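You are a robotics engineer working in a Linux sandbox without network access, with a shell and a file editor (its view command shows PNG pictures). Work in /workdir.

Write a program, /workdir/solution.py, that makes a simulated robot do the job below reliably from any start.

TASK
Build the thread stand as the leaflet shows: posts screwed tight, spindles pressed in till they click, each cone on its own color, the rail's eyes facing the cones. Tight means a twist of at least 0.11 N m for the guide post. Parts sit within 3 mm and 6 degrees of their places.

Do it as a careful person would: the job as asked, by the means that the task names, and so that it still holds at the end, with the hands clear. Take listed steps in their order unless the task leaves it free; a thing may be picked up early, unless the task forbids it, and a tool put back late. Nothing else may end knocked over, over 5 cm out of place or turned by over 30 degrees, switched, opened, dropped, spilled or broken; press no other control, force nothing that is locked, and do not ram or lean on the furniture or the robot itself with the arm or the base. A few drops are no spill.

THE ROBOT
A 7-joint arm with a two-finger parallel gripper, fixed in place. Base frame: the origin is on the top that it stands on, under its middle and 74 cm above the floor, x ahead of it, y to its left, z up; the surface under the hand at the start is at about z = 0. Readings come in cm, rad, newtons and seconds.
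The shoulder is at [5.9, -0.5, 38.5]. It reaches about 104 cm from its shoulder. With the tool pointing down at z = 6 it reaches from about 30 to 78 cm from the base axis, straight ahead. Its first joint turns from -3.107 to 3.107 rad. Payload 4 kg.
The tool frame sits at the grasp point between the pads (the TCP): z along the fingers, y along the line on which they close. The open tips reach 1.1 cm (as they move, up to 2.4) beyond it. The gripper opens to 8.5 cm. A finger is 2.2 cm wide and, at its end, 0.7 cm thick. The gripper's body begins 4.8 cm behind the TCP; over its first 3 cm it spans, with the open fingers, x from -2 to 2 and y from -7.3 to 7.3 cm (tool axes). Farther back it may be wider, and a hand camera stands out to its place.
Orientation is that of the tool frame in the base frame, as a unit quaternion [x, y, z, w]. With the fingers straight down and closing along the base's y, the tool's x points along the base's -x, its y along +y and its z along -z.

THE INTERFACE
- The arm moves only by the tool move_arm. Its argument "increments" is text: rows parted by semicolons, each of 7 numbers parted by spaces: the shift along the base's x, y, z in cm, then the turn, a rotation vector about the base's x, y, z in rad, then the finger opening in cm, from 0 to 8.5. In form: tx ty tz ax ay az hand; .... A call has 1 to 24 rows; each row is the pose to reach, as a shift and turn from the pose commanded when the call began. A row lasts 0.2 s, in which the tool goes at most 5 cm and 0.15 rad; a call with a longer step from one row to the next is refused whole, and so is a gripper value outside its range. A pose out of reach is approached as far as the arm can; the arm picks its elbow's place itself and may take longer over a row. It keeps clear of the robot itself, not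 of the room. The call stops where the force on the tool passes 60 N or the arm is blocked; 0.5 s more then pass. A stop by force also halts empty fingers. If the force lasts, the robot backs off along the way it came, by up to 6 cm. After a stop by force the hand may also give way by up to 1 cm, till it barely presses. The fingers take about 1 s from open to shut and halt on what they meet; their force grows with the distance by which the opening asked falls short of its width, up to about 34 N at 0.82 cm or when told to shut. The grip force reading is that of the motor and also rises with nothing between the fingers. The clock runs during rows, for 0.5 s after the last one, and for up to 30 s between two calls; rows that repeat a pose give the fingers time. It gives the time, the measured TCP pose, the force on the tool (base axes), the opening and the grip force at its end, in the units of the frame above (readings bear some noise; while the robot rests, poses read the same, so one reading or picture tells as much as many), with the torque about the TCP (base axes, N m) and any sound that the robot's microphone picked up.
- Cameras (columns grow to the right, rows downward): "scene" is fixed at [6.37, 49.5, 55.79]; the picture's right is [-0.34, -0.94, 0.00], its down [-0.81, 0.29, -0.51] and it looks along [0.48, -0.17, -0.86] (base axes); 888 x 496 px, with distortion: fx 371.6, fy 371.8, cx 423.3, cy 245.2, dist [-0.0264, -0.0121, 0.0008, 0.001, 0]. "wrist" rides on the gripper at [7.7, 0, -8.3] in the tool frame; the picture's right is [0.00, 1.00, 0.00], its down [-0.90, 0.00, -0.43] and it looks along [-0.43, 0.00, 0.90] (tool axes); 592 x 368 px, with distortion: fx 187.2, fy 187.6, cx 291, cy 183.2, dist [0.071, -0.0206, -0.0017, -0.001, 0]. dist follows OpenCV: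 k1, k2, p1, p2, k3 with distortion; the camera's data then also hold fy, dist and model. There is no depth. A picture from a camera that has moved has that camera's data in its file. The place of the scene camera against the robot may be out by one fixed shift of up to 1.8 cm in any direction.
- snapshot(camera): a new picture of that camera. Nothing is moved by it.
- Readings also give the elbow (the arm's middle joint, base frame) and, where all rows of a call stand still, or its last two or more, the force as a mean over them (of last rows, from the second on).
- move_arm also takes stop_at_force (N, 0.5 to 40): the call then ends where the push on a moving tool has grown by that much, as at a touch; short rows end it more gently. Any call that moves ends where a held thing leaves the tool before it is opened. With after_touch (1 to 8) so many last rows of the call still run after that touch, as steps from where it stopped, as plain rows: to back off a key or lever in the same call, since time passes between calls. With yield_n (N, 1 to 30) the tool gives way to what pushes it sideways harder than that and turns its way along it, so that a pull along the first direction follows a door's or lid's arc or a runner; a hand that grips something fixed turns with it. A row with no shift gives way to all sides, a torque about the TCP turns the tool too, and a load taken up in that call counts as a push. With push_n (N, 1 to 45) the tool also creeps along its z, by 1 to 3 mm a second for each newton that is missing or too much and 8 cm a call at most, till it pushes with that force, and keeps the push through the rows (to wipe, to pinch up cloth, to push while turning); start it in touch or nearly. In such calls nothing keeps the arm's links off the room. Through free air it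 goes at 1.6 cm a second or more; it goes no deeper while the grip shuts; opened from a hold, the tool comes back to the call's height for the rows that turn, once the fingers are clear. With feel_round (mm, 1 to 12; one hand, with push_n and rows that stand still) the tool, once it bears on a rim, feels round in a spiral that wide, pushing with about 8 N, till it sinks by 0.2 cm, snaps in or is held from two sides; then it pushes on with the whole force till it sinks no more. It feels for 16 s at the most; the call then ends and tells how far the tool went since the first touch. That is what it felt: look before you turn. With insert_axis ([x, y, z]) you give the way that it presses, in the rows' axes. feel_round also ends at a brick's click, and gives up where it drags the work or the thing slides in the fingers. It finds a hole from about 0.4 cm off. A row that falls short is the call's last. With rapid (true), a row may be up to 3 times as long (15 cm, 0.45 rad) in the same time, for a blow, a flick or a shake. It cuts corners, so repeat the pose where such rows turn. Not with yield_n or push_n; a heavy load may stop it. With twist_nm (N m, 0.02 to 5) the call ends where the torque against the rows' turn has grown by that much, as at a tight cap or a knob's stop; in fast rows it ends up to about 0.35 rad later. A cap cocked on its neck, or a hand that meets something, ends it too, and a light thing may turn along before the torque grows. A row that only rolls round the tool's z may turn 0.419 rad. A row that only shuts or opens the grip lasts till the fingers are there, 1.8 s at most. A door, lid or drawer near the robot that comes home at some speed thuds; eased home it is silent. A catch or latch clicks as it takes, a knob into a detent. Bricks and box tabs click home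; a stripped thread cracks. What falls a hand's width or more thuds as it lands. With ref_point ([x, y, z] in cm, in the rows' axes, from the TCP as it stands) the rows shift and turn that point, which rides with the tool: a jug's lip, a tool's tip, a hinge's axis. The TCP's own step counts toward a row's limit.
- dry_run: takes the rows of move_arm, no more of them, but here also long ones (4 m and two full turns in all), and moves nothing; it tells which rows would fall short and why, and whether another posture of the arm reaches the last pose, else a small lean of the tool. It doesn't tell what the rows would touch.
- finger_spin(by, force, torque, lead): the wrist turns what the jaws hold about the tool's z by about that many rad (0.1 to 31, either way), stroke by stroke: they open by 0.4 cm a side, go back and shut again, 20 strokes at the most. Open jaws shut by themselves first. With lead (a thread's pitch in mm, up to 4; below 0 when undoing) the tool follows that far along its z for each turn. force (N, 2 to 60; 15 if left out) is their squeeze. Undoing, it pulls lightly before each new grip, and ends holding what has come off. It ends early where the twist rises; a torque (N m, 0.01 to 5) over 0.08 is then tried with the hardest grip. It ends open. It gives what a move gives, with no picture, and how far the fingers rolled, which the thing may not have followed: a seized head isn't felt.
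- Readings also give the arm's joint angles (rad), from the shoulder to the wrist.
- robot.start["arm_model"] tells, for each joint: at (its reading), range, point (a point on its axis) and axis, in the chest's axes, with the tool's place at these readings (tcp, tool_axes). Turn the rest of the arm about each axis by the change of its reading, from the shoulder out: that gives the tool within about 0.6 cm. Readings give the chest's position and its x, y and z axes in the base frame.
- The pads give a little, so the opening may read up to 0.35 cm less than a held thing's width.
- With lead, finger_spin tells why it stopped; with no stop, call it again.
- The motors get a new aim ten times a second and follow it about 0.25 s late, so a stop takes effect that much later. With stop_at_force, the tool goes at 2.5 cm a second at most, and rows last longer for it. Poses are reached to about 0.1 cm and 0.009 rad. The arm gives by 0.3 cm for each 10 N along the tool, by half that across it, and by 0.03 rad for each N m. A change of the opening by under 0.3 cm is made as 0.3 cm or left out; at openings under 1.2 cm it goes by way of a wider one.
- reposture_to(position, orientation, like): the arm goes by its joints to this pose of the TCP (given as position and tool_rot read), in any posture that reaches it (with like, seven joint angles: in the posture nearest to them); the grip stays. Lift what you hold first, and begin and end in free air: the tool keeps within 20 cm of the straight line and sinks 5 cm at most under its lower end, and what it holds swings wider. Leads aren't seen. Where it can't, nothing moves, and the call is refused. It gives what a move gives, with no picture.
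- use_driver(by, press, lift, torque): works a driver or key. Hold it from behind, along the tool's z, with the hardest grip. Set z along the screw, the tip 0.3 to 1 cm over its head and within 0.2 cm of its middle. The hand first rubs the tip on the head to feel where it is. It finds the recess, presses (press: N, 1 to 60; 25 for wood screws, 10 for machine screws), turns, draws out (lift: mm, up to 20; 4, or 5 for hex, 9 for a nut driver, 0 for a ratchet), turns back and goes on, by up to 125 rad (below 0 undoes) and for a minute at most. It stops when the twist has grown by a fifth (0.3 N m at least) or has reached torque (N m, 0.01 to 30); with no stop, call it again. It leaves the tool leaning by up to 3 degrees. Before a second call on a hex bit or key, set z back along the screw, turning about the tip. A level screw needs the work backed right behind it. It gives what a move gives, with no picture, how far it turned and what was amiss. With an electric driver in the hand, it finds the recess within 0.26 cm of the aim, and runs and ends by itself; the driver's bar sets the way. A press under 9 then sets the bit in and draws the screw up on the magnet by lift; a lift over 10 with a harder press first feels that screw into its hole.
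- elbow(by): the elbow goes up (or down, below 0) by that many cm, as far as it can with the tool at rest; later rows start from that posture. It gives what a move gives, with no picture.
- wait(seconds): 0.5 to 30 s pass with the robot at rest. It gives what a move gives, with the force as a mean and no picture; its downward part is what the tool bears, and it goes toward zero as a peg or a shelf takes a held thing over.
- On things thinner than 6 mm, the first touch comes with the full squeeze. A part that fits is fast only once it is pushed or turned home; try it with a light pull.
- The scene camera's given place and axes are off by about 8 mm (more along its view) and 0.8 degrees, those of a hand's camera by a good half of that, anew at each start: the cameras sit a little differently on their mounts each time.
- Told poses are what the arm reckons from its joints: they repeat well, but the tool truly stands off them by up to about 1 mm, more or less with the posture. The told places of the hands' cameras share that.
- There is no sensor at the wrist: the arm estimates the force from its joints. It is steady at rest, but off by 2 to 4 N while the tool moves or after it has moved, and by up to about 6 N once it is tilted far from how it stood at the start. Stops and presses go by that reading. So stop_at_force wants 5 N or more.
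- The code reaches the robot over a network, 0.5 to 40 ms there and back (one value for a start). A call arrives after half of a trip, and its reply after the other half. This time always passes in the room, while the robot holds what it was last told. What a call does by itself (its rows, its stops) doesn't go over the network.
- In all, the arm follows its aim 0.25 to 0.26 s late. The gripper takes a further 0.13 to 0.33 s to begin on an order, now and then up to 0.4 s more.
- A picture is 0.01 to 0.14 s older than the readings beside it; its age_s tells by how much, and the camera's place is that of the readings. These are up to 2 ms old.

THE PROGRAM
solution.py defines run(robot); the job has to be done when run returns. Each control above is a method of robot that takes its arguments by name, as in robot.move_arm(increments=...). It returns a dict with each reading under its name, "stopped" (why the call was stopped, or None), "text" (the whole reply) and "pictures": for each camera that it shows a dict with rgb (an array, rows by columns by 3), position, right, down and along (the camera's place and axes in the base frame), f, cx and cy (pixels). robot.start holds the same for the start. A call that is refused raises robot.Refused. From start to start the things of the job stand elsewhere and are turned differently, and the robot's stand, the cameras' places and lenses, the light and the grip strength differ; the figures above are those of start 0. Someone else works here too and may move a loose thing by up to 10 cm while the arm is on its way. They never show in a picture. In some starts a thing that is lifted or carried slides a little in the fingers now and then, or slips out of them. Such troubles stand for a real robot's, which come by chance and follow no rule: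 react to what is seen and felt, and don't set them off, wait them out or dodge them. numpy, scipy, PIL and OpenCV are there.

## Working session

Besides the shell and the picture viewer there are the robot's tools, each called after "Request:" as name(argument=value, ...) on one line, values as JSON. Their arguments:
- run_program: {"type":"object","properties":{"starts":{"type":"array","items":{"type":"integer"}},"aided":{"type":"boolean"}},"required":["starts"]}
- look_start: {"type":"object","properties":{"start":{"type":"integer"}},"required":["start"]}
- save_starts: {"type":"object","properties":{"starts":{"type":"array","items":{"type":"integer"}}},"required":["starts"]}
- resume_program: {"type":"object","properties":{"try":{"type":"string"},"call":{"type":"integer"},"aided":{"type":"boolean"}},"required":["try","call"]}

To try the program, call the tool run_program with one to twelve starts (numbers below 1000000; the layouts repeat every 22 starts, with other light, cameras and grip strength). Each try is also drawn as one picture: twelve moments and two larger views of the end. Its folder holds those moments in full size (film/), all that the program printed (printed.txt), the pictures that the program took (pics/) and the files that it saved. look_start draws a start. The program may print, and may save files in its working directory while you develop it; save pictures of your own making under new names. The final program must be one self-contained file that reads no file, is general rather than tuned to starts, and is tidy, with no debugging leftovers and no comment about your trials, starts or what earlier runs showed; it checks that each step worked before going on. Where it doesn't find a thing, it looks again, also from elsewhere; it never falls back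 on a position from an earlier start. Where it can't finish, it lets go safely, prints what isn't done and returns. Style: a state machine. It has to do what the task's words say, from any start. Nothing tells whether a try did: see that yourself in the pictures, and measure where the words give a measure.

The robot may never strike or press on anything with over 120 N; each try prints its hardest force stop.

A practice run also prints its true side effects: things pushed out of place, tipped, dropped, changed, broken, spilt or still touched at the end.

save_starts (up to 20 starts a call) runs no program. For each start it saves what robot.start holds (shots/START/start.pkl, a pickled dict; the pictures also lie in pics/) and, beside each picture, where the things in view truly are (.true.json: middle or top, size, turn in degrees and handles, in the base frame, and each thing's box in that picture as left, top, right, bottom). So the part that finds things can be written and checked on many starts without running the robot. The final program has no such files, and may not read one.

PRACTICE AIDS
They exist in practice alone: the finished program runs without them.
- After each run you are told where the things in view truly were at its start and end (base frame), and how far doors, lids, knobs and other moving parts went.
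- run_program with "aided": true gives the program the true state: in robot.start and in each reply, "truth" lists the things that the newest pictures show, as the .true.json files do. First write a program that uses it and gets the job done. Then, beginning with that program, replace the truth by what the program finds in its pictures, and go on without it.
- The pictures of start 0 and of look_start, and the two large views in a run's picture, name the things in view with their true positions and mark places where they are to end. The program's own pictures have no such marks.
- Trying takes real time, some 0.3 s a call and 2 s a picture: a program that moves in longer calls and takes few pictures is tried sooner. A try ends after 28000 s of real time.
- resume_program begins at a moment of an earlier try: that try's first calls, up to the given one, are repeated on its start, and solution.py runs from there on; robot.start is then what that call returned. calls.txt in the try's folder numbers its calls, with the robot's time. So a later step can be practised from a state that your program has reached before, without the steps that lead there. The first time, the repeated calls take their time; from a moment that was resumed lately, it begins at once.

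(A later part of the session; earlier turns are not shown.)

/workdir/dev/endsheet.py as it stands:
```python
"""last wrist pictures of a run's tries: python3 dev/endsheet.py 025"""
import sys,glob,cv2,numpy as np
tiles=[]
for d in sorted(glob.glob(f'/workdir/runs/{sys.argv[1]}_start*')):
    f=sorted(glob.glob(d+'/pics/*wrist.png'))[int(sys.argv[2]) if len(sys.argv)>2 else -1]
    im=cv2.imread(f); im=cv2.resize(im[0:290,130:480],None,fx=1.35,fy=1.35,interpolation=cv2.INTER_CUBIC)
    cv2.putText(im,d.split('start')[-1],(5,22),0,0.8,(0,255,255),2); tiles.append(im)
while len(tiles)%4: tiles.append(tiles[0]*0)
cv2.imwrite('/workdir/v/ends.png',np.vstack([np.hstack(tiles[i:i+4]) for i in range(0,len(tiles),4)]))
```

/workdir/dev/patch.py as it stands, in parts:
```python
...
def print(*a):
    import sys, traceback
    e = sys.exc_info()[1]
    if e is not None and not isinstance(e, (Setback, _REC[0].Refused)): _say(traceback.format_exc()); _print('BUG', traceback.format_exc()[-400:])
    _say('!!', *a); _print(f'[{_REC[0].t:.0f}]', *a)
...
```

View /workdir/v/ends.png

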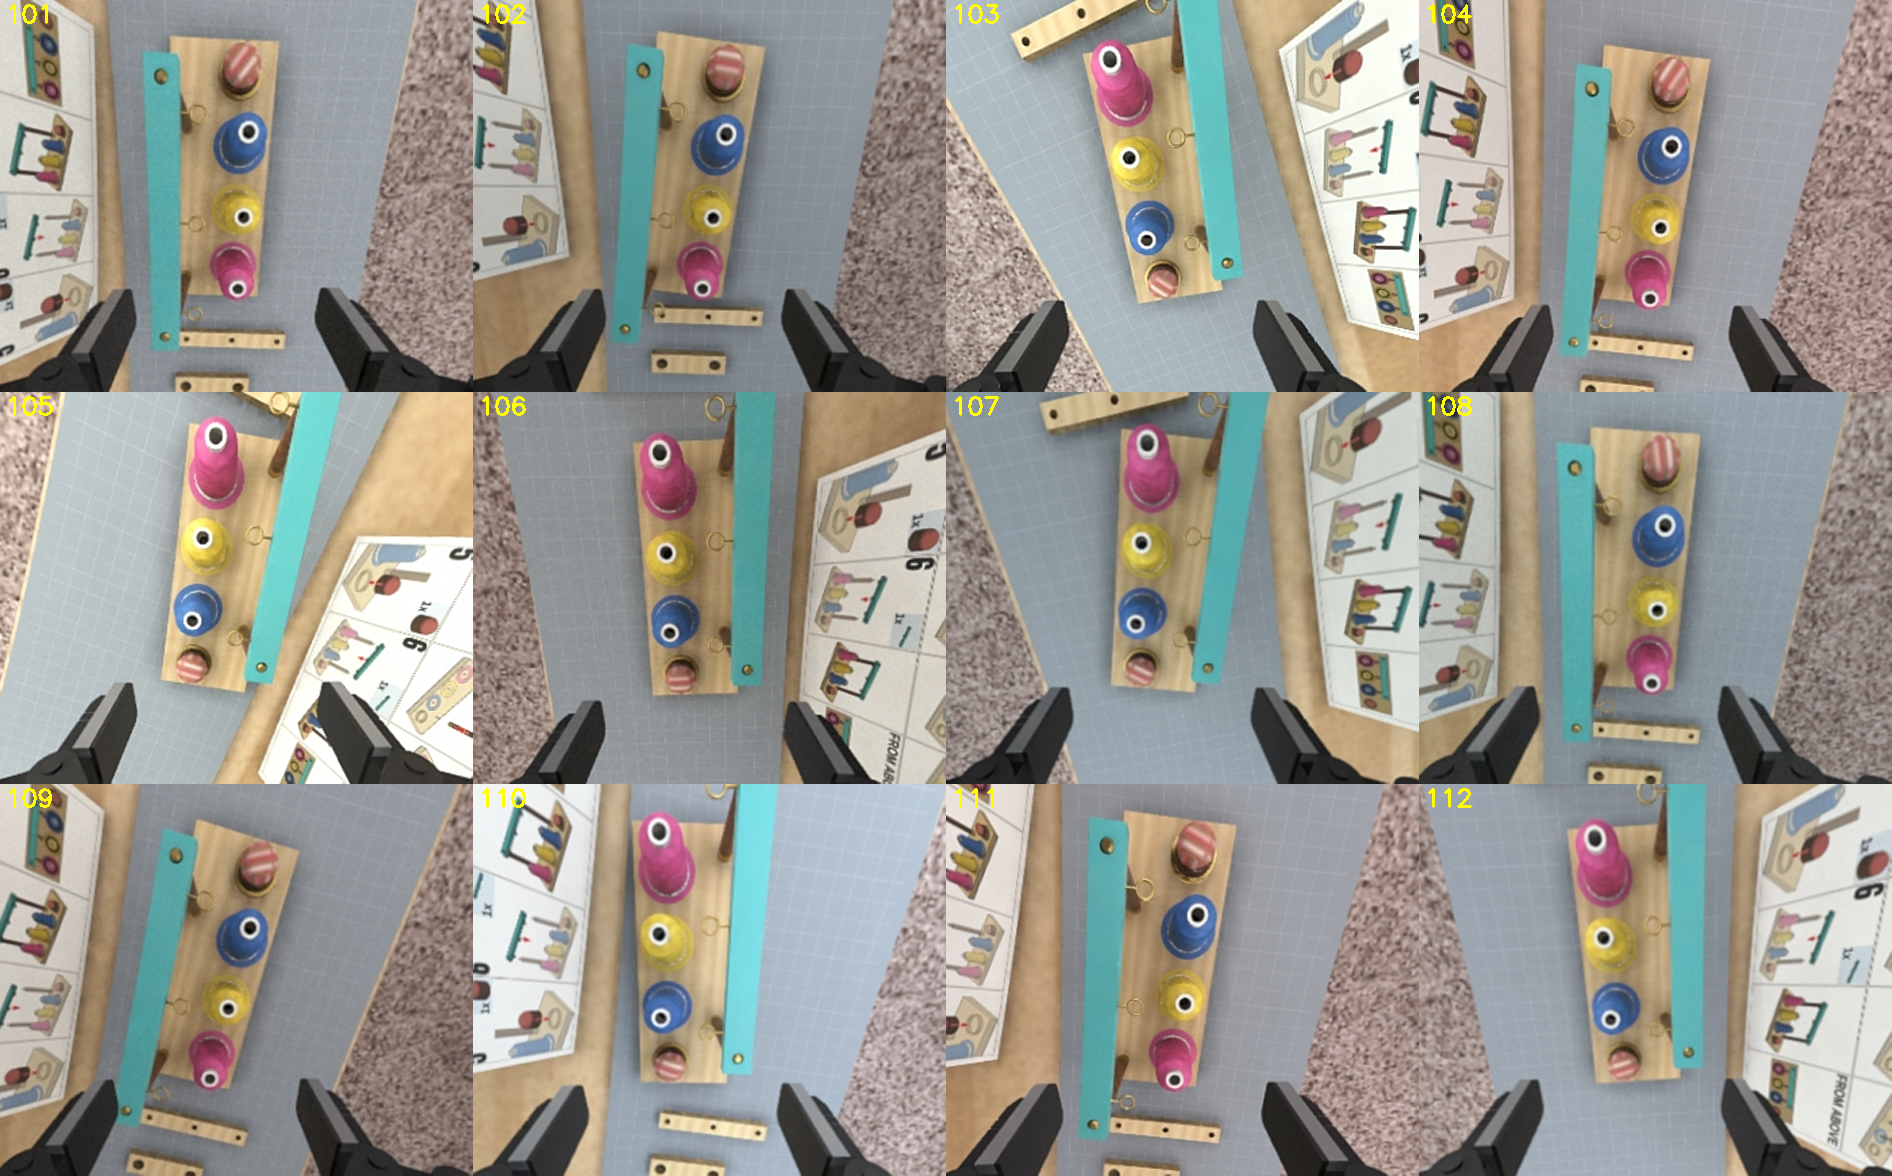

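Request:
run_program(starts=[113,114,115,116,117,118,119,120,121,122,2003,3007], aided=false)

```text
start 113: the program ran to its end; ended at 616 s after 248 calls; force stops 0; side effects: none; picture: runs/026_start113/film.png
truly, at the start (base frame, cm): thread stand base middle [36.4, 39.7, 3.2], turned 135.0 degrees; quilting cone middle [29.3, 70.0, 6.0], turned 46.0 degrees; quilting cone middle [6.2, 71.3, 6.0], turned 88.0 degrees; quilting cone middle [23.9, 77.8, 6.0], turned 151.0 degrees; thread guide rail middle [46.9, 54.1, 2.0], turned 174.0 degrees; round pincushion middle [36.0, 66.8, 3.4], turned 24.0 degrees; cone spindle middle [61.5, 29.4, 5.6], turned -45.0 degrees; cone spindle middle [56.2, 24.1, 5.6], turned -45.0 degrees; cone spindle middle [50.8, 18.8, 5.6], turned -45.0 degrees; guide post middle [63.6, 18.8, 9.3], turned -45.0 degrees; guide post middle [57.2, 12.4, 9.3], turned -45.0 degrees; thread stand leaflet middle [13.6, 20.0, 13.3], turned 132.0 degrees
truly, at the end (base frame, cm): thread stand base middle [36.4, 39.7, 3.2], turned 135.0 degrees; quilting cone middle [46.3, 33.1, 8.6], turned -30.0 degrees; quilting cone middle [40.4, 39.1, 8.6], turned 43.0 degrees; quilting cone middle [34.7, 44.9, 8.6], turned -164.0 degrees; thread guide rail middle [36.4, 34.9, 19.1], turned 135.0 degrees; round pincushion middle [28.8, 50.3, 6.0], turned 24.0 degrees; cone spindle middle [46.3, 33.3, 6.8], turned -30.0 degrees; guide post middle [28.3, 41.4, 11.9], turned 1.0 degrees; guide post middle [42.7, 27.0, 11.9], turned -27.0 degrees; thread stand project board middle [39.6, 42.9, 1.4], turned 135.0 degrees; thread stand leaflet middle [13.6, 20.0, 13.3], turned 132.0 degrees
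The thread stand is built.

start 114: the program ran to its end; ended at 614 s after 247 calls; force stops 0; side effects: none; picture: runs/026_start114/film.png
truly, at the start (base frame, cm): thread stand base middle [31.8, 44.5, 3.2], turned 135.0 degrees; quilting cone middle [18.5, 77.3, 6.0], turned -115.0 degrees; quilting cone middle [3.8, 66.9, 6.0], turned 141.0 degrees; quilting cone middle [28.3, 63.2, 6.0], turned 134.0 degrees; thread guide rail middle [43.1, 55.9, 2.0], turned 135.0 degrees; round pincushion middle [13.4, 45.7, 3.4], turned -131.0 degrees; cone spindle middle [56.9, 34.3, 5.6], turned -45.0 degrees; cone spindle middle [51.6, 29.0, 5.6], turned -45.0 degrees; cone spindle middle [46.3, 23.7, 5.6], turned -45.0 degrees; guide post middle [59.0, 23.7, 9.3], turned -45.0 degrees; guide post middle [52.7, 17.3, 9.3], turned -45.0 degrees; thread stand leaflet middle [13.6, 19.6, 13.3], turned 135.0 degrees; thread stand project board middle [35.0, 47.7, 1.4], turned 135.0 degrees
truly, at the end (base frame, cm): thread stand base middle [31.8, 44.5, 3.2], turned 135.0 degrees; quilting cone middle [41.7, 38.1, 8.6], turned 125.0 degrees; quilting cone middle [36.0, 43.9, 8.6], turned 96.0 degrees; quilting cone middle [30.0, 49.8, 8.6], turned 118.0 degrees; thread guide rail middle [31.7, 39.7, 19.1], turned 135.0 degrees; round pincushion middle [24.2, 55.0, 6.0], turned -131.0 degrees; cone spindle middle [35.9, 43.9, 6.8], turned -15.0 degrees; guide post middle [23.8, 46.2, 11.9], turned 0.0 degrees; guide post middle [38.1, 31.8, 11.9], turned -29.0 degrees; thread stand project board middle [35.0, 47.7, 1.4], turned 135.0 degrees; thread stand leaflet middle [13.6, 19.6, 13.3], turned 135.0 degrees
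The thread stand is built.

start 115: the program ran to its end; ended at 626 s after 262 calls; force stops 0; side effects: none; picture: runs/026_start115/film.png
truly, at the start (base frame, cm): thread stand base middle [40.4, 43.0, 3.2], turned 135.0 degrees; quilting cone middle [21.9, 84.9, 6.0], turned -129.0 degrees; quilting cone middle [19.2, 48.0, 6.0], turned 109.0 degrees; quilting cone middle [36.1, 72.3, 6.0], turned -151.0 degrees; thread guide rail middle [51.8, 54.2, 2.0], turned 135.0 degrees; round pincushion middle [44.6, 70.8, 3.4], turned 144.0 degrees; cone spindle middle [65.4, 32.5, 5.6], turned -45.0 degrees; cone spindle middle [60.1, 27.3, 5.6], turned -45.0 degrees; cone spindle middle [54.7, 22.0, 5.6], turned -45.0 degrees; guide post middle [67.5, 21.9, 9.3], turned -45.0 degrees; guide post middle [61.0, 15.6, 9.3], turned -45.0 degrees; thread stand project board middle [43.6, 46.2, 1.4], turned 135.0 degrees; thread stand leaflet middle [14.4, 28.8, 13.3], turned 129.0 degrees
truly, at the end (base frame, cm): thread stand base middle [40.4, 43.0, 3.2], turned 134.0 degrees; quilting cone middle [50.2, 36.5, 8.6], turned 95.0 degrees; quilting cone middle [44.4, 42.3, 8.6], turned 79.0 degrees; quilting cone middle [38.5, 48.2, 8.6], turned -91.0 degrees; thread guide rail middle [40.3, 38.2, 19.1], turned 134.0 degrees; round pincushion middle [32.8, 53.5, 6.0], turned 99.0 degrees; cone spindle middle [50.2, 36.5, 6.8], turned -31.0 degrees; guide post middle [32.4, 44.8, 11.9], turned 4.0 degrees; guide post middle [46.6, 30.2, 11.9], turned -30.0 degrees; thread stand project board middle [43.6, 46.2, 1.4], turned 135.0 degrees; thread stand leaflet middle [14.4, 28.8, 13.3], turned 129.0 degrees
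the guide post has slid in the fingers
The thread stand is built.

start 116: the program ran to its end; ended at 618 s after 247 calls; force stops 0; side effects: none; picture: runs/026_start116/film.png
truly, at the start (base frame, cm): thread stand base middle [42.8, 38.2, 3.2], turned -41.0 degrees; quilting cone middle [17.9, 52.1, 6.0], turned -163.0 degrees; quilting cone middle [24.6, 60.5, 6.0], turned 70.0 degrees; quilting cone middle [40.3, 59.1, 6.0], turned 38.0 degrees; thread guide rail middle [58.2, 48.8, 2.0], turned 106.0 degrees; round pincushion middle [24.7, 75.1, 3.4], turned -166.0 degrees; cone spindle middle [67.5, 30.8, 5.6], turned -45.0 degrees; cone spindle middle [62.2, 25.5, 5.6], turned -45.0 degrees; cone spindle middle [56.9, 20.2, 5.6], turned -45.0 degrees; guide post middle [69.6, 20.2, 9.3], turned -45.0 degrees; guide post middle [63.3, 13.8, 9.3], turned -45.0 degrees; thread stand leaflet middle [16.8, 25.9, 13.3], turned 142.0 degrees; thread stand project board middle [45.6, 44.2, 1.4], turned 135.0 degrees
truly, at the end (base frame, cm): thread stand base middle [42.8, 38.2, 3.2], turned -41.0 degrees; quilting cone middle [32.5, 43.8, 8.6], turned -178.0 degrees; quilting cone middle [38.7, 38.4, 8.6], turned 10.0 degrees; quilting cone middle [44.8, 33.1, 8.6], turned 22.0 degrees; thread guide rail middle [42.6, 42.9, 19.1], turned -41.0 degrees; round pincushion middle [51.2, 28.2, 6.0], turned 60.0 degrees; guide post middle [35.6, 50.5, 11.9], turned 1.0 degrees; guide post middle [51.0, 37.1, 11.9], turned -14.0 degrees; thread stand project board middle [45.6, 44.2, 1.4], turned 135.0 degrees; thread stand leaflet middle [16.8, 25.9, 13.3], turned 142.0 degrees
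The thread stand is built.

start 117: the program ran to its end; ended at 620 s after 253 calls; force stops 0; side effects: none; picture: runs/026_start117/film.png
truly, at the start (base frame, cm): thread stand base middle [38.7, 41.7, 3.2], turned 134.0 degrees; quilting cone middle [11.2, 70.2, 6.0], turned 125.0 degrees; quilting cone middle [23.7, 67.1, 6.0], turned 17.0 degrees; quilting cone middle [41.5, 68.8, 6.0], turned 75.0 degrees; thread guide rail middle [51.8, 53.2, 2.0], turned -26.0 degrees; round pincushion middle [29.4, 82.9, 3.4], turned -10.0 degrees; cone spindle middle [64.0, 34.3, 5.6], turned -45.0 degrees; cone spindle middle [58.7, 29.0, 5.6], turned -45.0 degrees; cone spindle middle [53.4, 23.7, 5.6], turned -45.0 degrees; guide post middle [66.1, 23.7, 9.3], turned -45.0 degrees; guide post middle [59.7, 17.3, 9.3], turned -45.0 degrees; thread stand leaflet middle [15.2, 25.7, 13.3], turned 126.0 degrees; red cloth weight middle [26.5, -14.2, 5.0], turned -45.0 degrees
truly, at the end (base frame, cm): thread stand base middle [38.7, 41.7, 3.2], turned 134.0 degrees; quilting cone middle [48.5, 35.2, 8.6], turned 81.0 degrees; quilting cone middle [42.7, 41.0, 8.6], turned 2.0 degrees; quilting cone middle [37.1, 47.1, 8.6], turned 164.0 degrees; thread guide rail middle [38.5, 37.0, 19.1], turned 134.0 degrees; round pincushion middle [31.2, 52.4, 6.0], turned -85.0 degrees; guide post middle [30.7, 43.5, 11.9], turned 2.0 degrees; thread stand project board middle [42.1, 47.8, 1.4], turned 135.0 degrees; thread stand leaflet middle [15.2, 25.7, 13.3], turned 126.0 degrees
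The thread stand is built.

start 118: the program ran to its end; ended at 596 s after 250 calls; force stops 0; side effects: none; picture: runs/026_start118/film.png
truly, at the start (base frame, cm): thread stand base middle [32.8, 45.2, 3.2], turned 136.0 degrees; quilting cone middle [8.4, 71.8, 6.0], turned -8.0 degrees; quilting cone middle [13.4, 49.3, 6.0], turned -127.0 degrees; quilting cone middle [27.9, 79.4, 6.0], turned 175.0 degrees; thread guide rail middle [42.9, 58.3, 2.0], turned 156.0 degrees; round pincushion middle [32.0, 70.7, 3.4], turned 116.0 degrees; cone spindle middle [58.0, 35.2, 5.6], turned -44.0 degrees; cone spindle middle [52.7, 29.9, 5.6], turned -44.0 degrees; cone spindle middle [47.5, 24.5, 5.6], turned -44.0 degrees; guide post middle [60.2, 24.6, 9.3], turned -44.0 degrees; guide post middle [53.9, 18.2, 9.3], turned -44.0 degrees; thread stand leaflet middle [17.2, 19.0, 13.3], turned 130.0 degrees; thread stand project board middle [35.9, 48.4, 1.4], turned 136.0 degrees
truly, at the end (base frame, cm): thread stand base middle [32.8, 45.2, 3.2], turned 136.0 degrees; quilting cone middle [42.7, 39.0, 8.6], turned -52.0 degrees; quilting cone middle [36.9, 44.7, 8.6], turned -172.0 degrees; quilting cone middle [31.0, 50.5, 8.6], turned -126.0 degrees; thread guide rail middle [32.7, 40.5, 19.1], turned 135.0 degrees; round pincushion middle [25.0, 55.6, 6.0], turned 115.0 degrees; guide post middle [24.7, 46.8, 11.9], turned 1.0 degrees; guide post middle [39.3, 32.6, 11.9], turned -29.0 degrees; thread stand project board middle [35.9, 48.4, 1.4], turned 136.0 degrees; thread stand leaflet middle [17.2, 19.0, 13.3], turned 130.0 degrees
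The thread stand is built.

start 119: the program ran to its end; ended at 648 s after 287 calls; force stops 0; side effects: none; picture: runs/026_start119/film.png
truly, at the start (base frame, cm): thread stand base middle [37.1, 46.3, 3.2], turned 135.0 degrees; quilting cone middle [17.0, 50.7, 6.0], turned 132.0 degrees; quilting cone middle [9.8, 62.0, 6.0], turned 4.0 degrees; quilting cone middle [33.8, 76.1, 6.0], turned -71.0 degrees; thread guide rail middle [47.9, 61.9, 2.0], turned -40.0 degrees; round pincushion middle [21.4, 62.2, 3.4], turned -144.0 degrees; cone spindle middle [62.2, 36.0, 5.6], turned -45.0 degrees; cone spindle middle [56.9, 30.7, 5.6], turned -45.0 degrees; cone spindle middle [51.6, 25.4, 5.6], turned -45.0 degrees; guide post middle [64.3, 25.4, 9.3], turned -45.0 degrees; guide post middle [57.9, 19.0, 9.3], turned -45.0 degrees; thread stand leaflet middle [16.4, 26.8, 13.3], turned 135.0 degrees; thread stand project board middle [40.3, 49.5, 1.4], turned 135.0 degrees
truly, at the end (base frame, cm): thread stand base middle [37.1, 46.3, 3.2], turned 135.0 degrees; quilting cone middle [47.0, 39.9, 8.6], turned 102.0 degrees; quilting cone middle [41.1, 45.7, 8.6], turned -25.0 degrees; quilting cone middle [35.3, 51.5, 8.6], turned -11.0 degrees; thread guide rail middle [37.0, 41.5, 19.1], turned 135.0 degrees; round pincushion middle [29.5, 56.8, 6.0], turned -127.0 degrees; cone spindle middle [47.0, 39.9, 6.8], turned -30.0 degrees; guide post middle [29.0, 48.0, 11.9], turned 0.0 degrees; guide post middle [43.4, 33.6, 11.9], turned -30.0 degrees; thread stand project board middle [40.3, 49.5, 1.4], turned 135.0 degrees; thread stand leaflet middle [16.4, 26.8, 13.3], turned 135.0 degrees
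the pincushion has slid in the fingers
lift: the pincushion slipped out of the fingers
The thread stand is built.

start 120: the program ran to its end; ended at 627 s after 245 calls; force stops 0; side effects: none; picture: runs/026_start120/film.png
truly, at the start (base frame, cm): thread stand base middle [39.4, 46.0, 3.2], turned 135.0 degrees; quilting cone middle [21.1, 85.5, 6.0], turned -86.0 degrees; quilting cone middle [18.9, 58.7, 6.0], turned -158.0 degrees; quilting cone middle [13.1, 73.9, 6.0], turned -46.0 degrees; thread guide rail middle [46.6, 57.8, 2.0], turned 138.0 degrees; round pincushion middle [30.6, 81.0, 3.4], turned 87.0 degrees; cone spindle middle [64.5, 35.7, 5.6], turned -45.0 degrees; cone spindle middle [59.2, 30.4, 5.6], turned -45.0 degrees; cone spindle middle [53.8, 25.1, 5.6], turned -45.0 degrees; guide post middle [66.6, 25.1, 9.3], turned -45.0 degrees; guide post middle [60.2, 18.8, 9.3], turned -45.0 degrees; thread stand leaflet middle [24.2, 20.0, 13.3], turned 136.0 degrees
truly, at the end (base frame, cm): thread stand base middle [39.4, 46.0, 3.2], turned 135.0 degrees; quilting cone middle [49.2, 39.5, 8.6], turned 94.0 degrees; quilting cone middle [43.5, 45.4, 8.6], turned 172.0 degrees; quilting cone middle [37.7, 51.3, 8.6], turned -1.0 degrees; thread guide rail middle [39.2, 41.2, 19.1], turned 135.0 degrees; round pincushion middle [31.7, 56.5, 6.0], turned 12.0 degrees; guide post middle [31.3, 47.7, 11.9], turned 0.0 degrees; guide post middle [45.7, 33.2, 11.9], turned -29.0 degrees; thread stand project board middle [42.6, 49.2, 1.4], turned 135.0 degrees; thread stand leaflet middle [24.2, 20.0, 13.3], turned 136.0 degrees
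The thread stand is built.

start 121: the program ran to its end; ended at 684 s after 298 calls; force stops 0; side effects: none; picture: runs/026_start121/film.png
truly, at the start (base frame, cm): thread stand base middle [47.3, 31.6, 3.2], turned 122.0 degrees; quilting cone middle [27.3, 70.5, 6.0], turned 61.0 degrees; quilting cone middle [23.4, 45.1, 6.0], turned -7.0 degrees; quilting cone middle [12.2, 73.9, 2.2], turned 37.0 degrees; thread guide rail middle [55.6, 45.1, 2.0], turned 135.0 degrees; round pincushion middle [36.4, 73.0, 3.4], turned 73.0 degrees; cone spindle middle [69.6, 23.7, 5.6], turned -45.0 degrees; cone spindle middle [64.3, 18.3, 5.6], turned -45.0 degrees; cone spindle middle [59.0, 13.0, 5.6], turned -45.0 degrees; guide post middle [71.8, 13.1, 9.3], turned -45.0 degrees; guide post middle [65.4, 6.7, 9.3], turned -45.0 degrees; red cloth weight middle [30.0, -24.8, 5.0], turned -45.0 degrees; dress form middle [58.0, -50.9, 42.4], turned to -0.0 degrees (shut 0.0, open 360.0); folded baby t-shirt middle [27.7, -27.1, 3.0], turned -44.0 degrees; folded baby t-shirt middle [28.1, -27.5, 1.0], turned -46.0 degrees; white oblong dish middle [36.4, -39.2, 0.8], turned -45.0 degrees
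truly, at the end (base frame, cm): thread stand base middle [47.4, 31.6, 3.2], turned 122.0 degrees; quilting cone middle [55.5, 23.1, 8.6], turned -28.0 degrees; quilting cone middle [51.2, 30.0, 8.6], turned -36.0 degrees; quilting cone middle [46.8, 37.0, 8.6], turned -167.0 degrees; thread guide rail middle [46.2, 26.9, 19.1], turned 123.0 degrees; round pincushion middle [42.3, 43.4, 6.0], turned -1.0 degrees; cone spindle middle [55.6, 23.2, 6.8], turned -29.0 degrees; guide post middle [39.9, 35.0, 11.9], turned -14.0 degrees; guide post middle [50.8, 17.8, 11.9], turned -29.0 degrees; thread stand project board middle [47.6, 37.0, 1.4], turned 135.0 degrees; thread stand leaflet middle [26.5, 14.0, 13.3], turned 135.0 degrees
truly, parts that move: dress form turns from 0 (shut) to 360 (open) degrees: -0 at the start, -0 to -0 on the way, -0 at the end
The thread stand is built.

start 122: the program ran to its end; ended at 604 s after 242 calls; force stops 0; side effects: none; picture: runs/026_start122/film.png
truly, at the start (base frame, cm): thread stand base middle [33.2, 44.6, 3.2], turned 134.0 degrees; quilting cone middle [29.7, 70.1, 6.0], turned -140.0 degrees; quilting cone middle [27.6, 79.1, 6.0], turned -166.0 degrees; quilting cone middle [22.4, 65.3, 6.0], turned -87.0 degrees; thread guide rail middle [39.0, 56.8, 2.0], turned -55.0 degrees; round pincushion middle [9.2, 52.8, 3.4], turned -41.0 degrees; cone spindle middle [58.1, 34.0, 5.6], turned -46.0 degrees; cone spindle middle [52.8, 28.8, 5.6], turned -46.0 degrees; cone spindle middle [47.4, 23.6, 5.6], turned -46.0 degrees; guide post middle [60.1, 23.4, 9.3], turned -46.0 degrees; guide post middle [53.7, 17.1, 9.3], turned -46.0 degrees; thread stand leaflet middle [17.9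, 20.8, 13.3], turned 132.0 degrees
truly, at the end (base frame, cm): thread stand base middle [33.2, 44.5, 3.2], turned 134.0 degrees; quilting cone middle [42.9, 38.1, 8.6], turned -81.0 degrees; quilting cone middle [37.3, 44.0, 8.6], turned 135.0 degrees; quilting cone middle [31.5, 49.9, 8.6], turned -103.0 degrees; thread guide rail middle [32.9, 39.8, 19.1], turned 134.0 degrees; round pincushion middle [25.7, 55.2, 6.0], turned -56.0 degrees; cone spindle middle [43.0, 38.0, 6.8], turned -30.0 degrees; cone spindle middle [31.6, 49.8, 6.8], turned -16.0 degrees; guide post middle [25.1, 46.4, 11.9], turned 3.0 degrees; guide post middle [39.3, 31.7, 11.9], turned -28.0 degrees; thread stand project board middle [36.4, 47.7, 1.4], turned 134.0 degrees; thread stand leaflet middle [17.9, 20.8, 13.3], turned 132.0 degrees
The thread stand is built.

start 2003: the program ran to its end; ended at 660 s after 280 calls; force stops 0; side effects: none; picture: runs/026_start2003/film.png
truly, at the start (base frame, cm): thread stand base middle [37.4, 40.5, 3.2], turned 135.0 degrees; quilting cone middle [1.7, 77.0, 2.2], turned 31.0 degrees; quilting cone middle [9.7, 60.2, 6.0], turned -157.0 degrees; quilting cone middle [32.9, 73.3, 6.0], turned 85.0 degrees; thread guide rail middle [48.7, 51.9, 2.0], turned 135.0 degrees; round pincushion middle [20.2, 80.4, 3.4], turned 100.0 degrees; cone spindle middle [62.5, 30.4, 5.6], turned -45.0 degrees; cone spindle middle [57.3, 25.1, 5.6], turned -45.0 degrees; cone spindle middle [52.0, 19.7, 5.6], turned -45.0 degrees; guide post middle [64.7, 19.8, 9.3], turned -45.0 degrees; guide post middle [58.4, 13.4, 9.3], turned -45.0 degrees; thread stand project board middle [40.6, 43.7, 1.4], turned 135.0 degrees
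truly, at the end (base frame, cm): thread stand base middle [37.4, 40.6, 3.2], turned 135.0 degrees; quilting cone middle [47.4, 34.1, 8.6], turned -84.0 degrees; quilting cone middle [41.5, 40.0, 8.6], turned 173.0 degrees; quilting cone middle [35.5, 45.7, 8.6], turned 130.0 degrees; thread guide rail middle [37.3, 35.8, 19.1], turned 135.0 degrees; round pincushion middle [29.8, 51.0, 6.0], turned 25.0 degrees; guide post middle [29.3, 42.2, 11.9], turned 0.0 degrees; guide post middle [43.8, 27.9, 11.9], turned -30.0 degrees; thread stand project board middle [40.6, 43.7, 1.4], turned 135.0 degrees; thread stand leaflet middle [12.2, 23.1, 13.3], turned 125.0 degrees
The thread stand is built.

start 3007: the program ran to its end; ended at 642 s after 283 calls; force stops 0; side effects: none; picture: runs/026_start3007/film.png
truly, at the start (base frame, cm): thread stand base middle [46.1, 40.0, 3.2], turned 122.0 degrees; quilting cone middle [30.5, 66.2, 6.0], turned -156.0 degrees; quilting cone middle [19.6, 48.0, 6.0], turned -173.0 degrees; quilting cone middle [34.0, 80.7, 6.0], turned -126.0 degrees; thread guide rail middle [49.5, 61.6, 2.0], turned -46.0 degrees; round pincushion middle [13.3, 63.6, 3.4], turned -163.0 degrees; cone spindle middle [67.5, 30.8, 5.6], turned -45.0 degrees; cone spindle middle [62.2, 25.5, 5.6], turned -45.0 degrees; cone spindle middle [56.9, 20.2, 5.6], turned -45.0 degrees; guide post middle [69.6, 20.2, 9.3], turned -45.0 degrees; guide post middle [63.3, 13.8, 9.3], turned -45.0 degrees; thread stand project board middle [45.6, 44.2, 1.4], turned 135.0 degrees; thread stand leaflet middle [16.8, 26.9, 13.3], turned 134.0 degrees
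truly, at the end (base frame, cm): thread stand base middle [46.1, 40.0, 3.2], turned 122.0 degrees; quilting cone middle [54.3, 31.7, 8.6], turned 174.0 degrees; quilting cone middle [50.0, 38.6, 8.6], turned 172.0 degrees; quilting cone middle [45.5, 45.5, 8.6], turned -82.0 degrees; thread guide rail middle [45.0, 35.3, 19.1], turned 122.0 degrees; round pincushion middle [40.9, 52.0, 6.0], turned 167.0 degrees; cone spindle middle [54.4, 31.7, 6.8], turned -30.0 degrees; guide post middle [38.6, 43.5, 11.9], turned 2.0 degrees; guide post middle [49.5, 26.2, 11.9], turned -29.0 degrees; thread stand project board middle [45.6, 44.2, 1.4], turned 135.0 degrees; thread stand leaflet middle [16.8, 26.9, 13.3], turned 134.0 degrees
the blue cone is not seen where it was
The thread stand is built.
```

```bash
cd /workdir && cat > /tmp/ends26.py <<'EOF'
import numpy as np
np.set_printoptions(suppress=True,precision=2,linewidth=200)
D={
113:((36.4,39.7,135),[(46.3,33.1),(40.4,39.1),(34.7,44.9)],(36.4,34.9),(28.8,50.3)),
114:((31.8,44.5,135),[(41.7,38.1),(36.0,43.9),(30.0,49.8)],(31.7,39.7),(24.2,55.0)),
115:((40.4,43.0,134),[(50.2,36.5),(44.4,42.3),(38.5,48.2)],(40.3,38.2),(32.8,53.5)),
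116:((42.8,38.2,-41),[(32.5,43.8),(38.7,38.4),(44.8,33.1)],(42.6,42.9),(51.2,28.2)),
117:((38.7,41.7,134),[(48.5,35.2),(42.7,41.0),(37.1,47.1)],(38.5,37.0),(31.2,52.4)),
118:((32.8,45.2,136),[(42.7,39.0),(36.9,44.7),(31.0,50.5)],(32.7,40.5),(25.0,55.6)),
119:((37.1,46.3,135),[(47.0,39.9),(41.1,45.7),(35.3,51.5)],(37.0,41.5),(29.5,56.8)),
120:((39.4,46.0,135),[(49.2,39.5),(43.5,45.4),(37.7,51.3)],(39.2,41.2),(31.7,56.5)),
121:((47.4,31.6,122),[(55.5,23.1),(51.2,30.0),(46.8,37.0)],(46.2,26.9),(42.3,43.4)),
122:((33.2,44.5,134),[(42.9,38.1),(37.3,44.0),(31.5,49.9)],(32.9,39.8),(25.7,55.2)),
2003:((37.4,40.6,135),[(47.4,34.1),(41.5,40.0),(35.5,45.7)],(37.3,35.8),(29.8,51.0)),
3007:((46.1,40.0,122),[(54.3,31.7),(50.0,38.6),(45.5,45.5)],(45.0,35.3),(40.9,52.0)),
}
nom=np.array([(-8.21,0),(0,0),(8.21,0),(0,7.02-1.05),(16.15,.5)])-[3.3,2.5]
for k,(b,c,r,cu) in D.items():
    a=np.radians(b[2]); R=np.array([[np.cos(a),-np.sin(a)],[np.sin(a),np.cos(a)]])
    print(k,np.linalg.norm((np.array([*c,r,cu])-b[:2])@R-nom,axis=1))
EOF
python3 /tmp/ends26.py; python3 dev/endsheet.py 026 -2; cmp solution.py runs/026_start113/solution.py && cmp solution.py runs/025_start101/solution.py && echo same; cat runs/025_*/printed.txt runs/026_*/printed.txt | sort | uniq -c | sort -rn; grep -l slipped runs/025_*/printed.txt runs/026_*/printed.txt
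```

```text
113 [0.23 0.11 0.04 0.12 0.12]
114 [0.03 0.1  0.11 0.02 0.07]
115 [0.04 0.11 0.3  0.1  0.17]
116 [0.07 0.08 0.07 0.09 0.06]
117 [0.04 0.11 0.13 0.08 0.07]
118 [0.12 0.01 0.09 0.11 0.06]
119 [0.03 0.11 0.1  0.02 0.07]
120 [0.17 0.03 0.06 0.08 0.03]
121 [0.14 0.14 0.15 0.06 0.16]
122 [0.17 0.14 0.16 0.13 0.07]
2003 [0.16 0.03 0.24 0.02 0.12]
3007 [0.14 0.08 0.12 0.11 0.1 ]
same
     24 The thread stand is built.
      2 the rail is not seen where it was
      2 the guide post has slid in the fingers
      2 carry: the guide post slipped out of the fingers
      1 the spindle has slid in the fingers
      1 the pink cone is not seen where it was
      1 the pink cone is not in its seat
      1 the pincushion is not seen where it was
      1 the pincushion has slid in the fingers
      1 the blue cone is not seen where it was
      1 lift: the spindle slipped out of the fingers
      1 lift: the pincushion slipped out of the fingers
      1 grip: the fingers closed on 0.0 cm, not on the rail
      1 carry: the yellow cone slipped out of the fingers
      1 carry: the spindle slipped out of the fingers
      1 carry: the pink cone slipped out of the fingers
      1 carry: the blue cone slipped out of the fingers
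runs/025_start102/printed.txt
runs/025_start104/printed.txt
runs/025_start108/printed.txt
runs/025_start110/printed.txt
runs/025_start111/printed.txt
runs/026_start119/printed.txt
```

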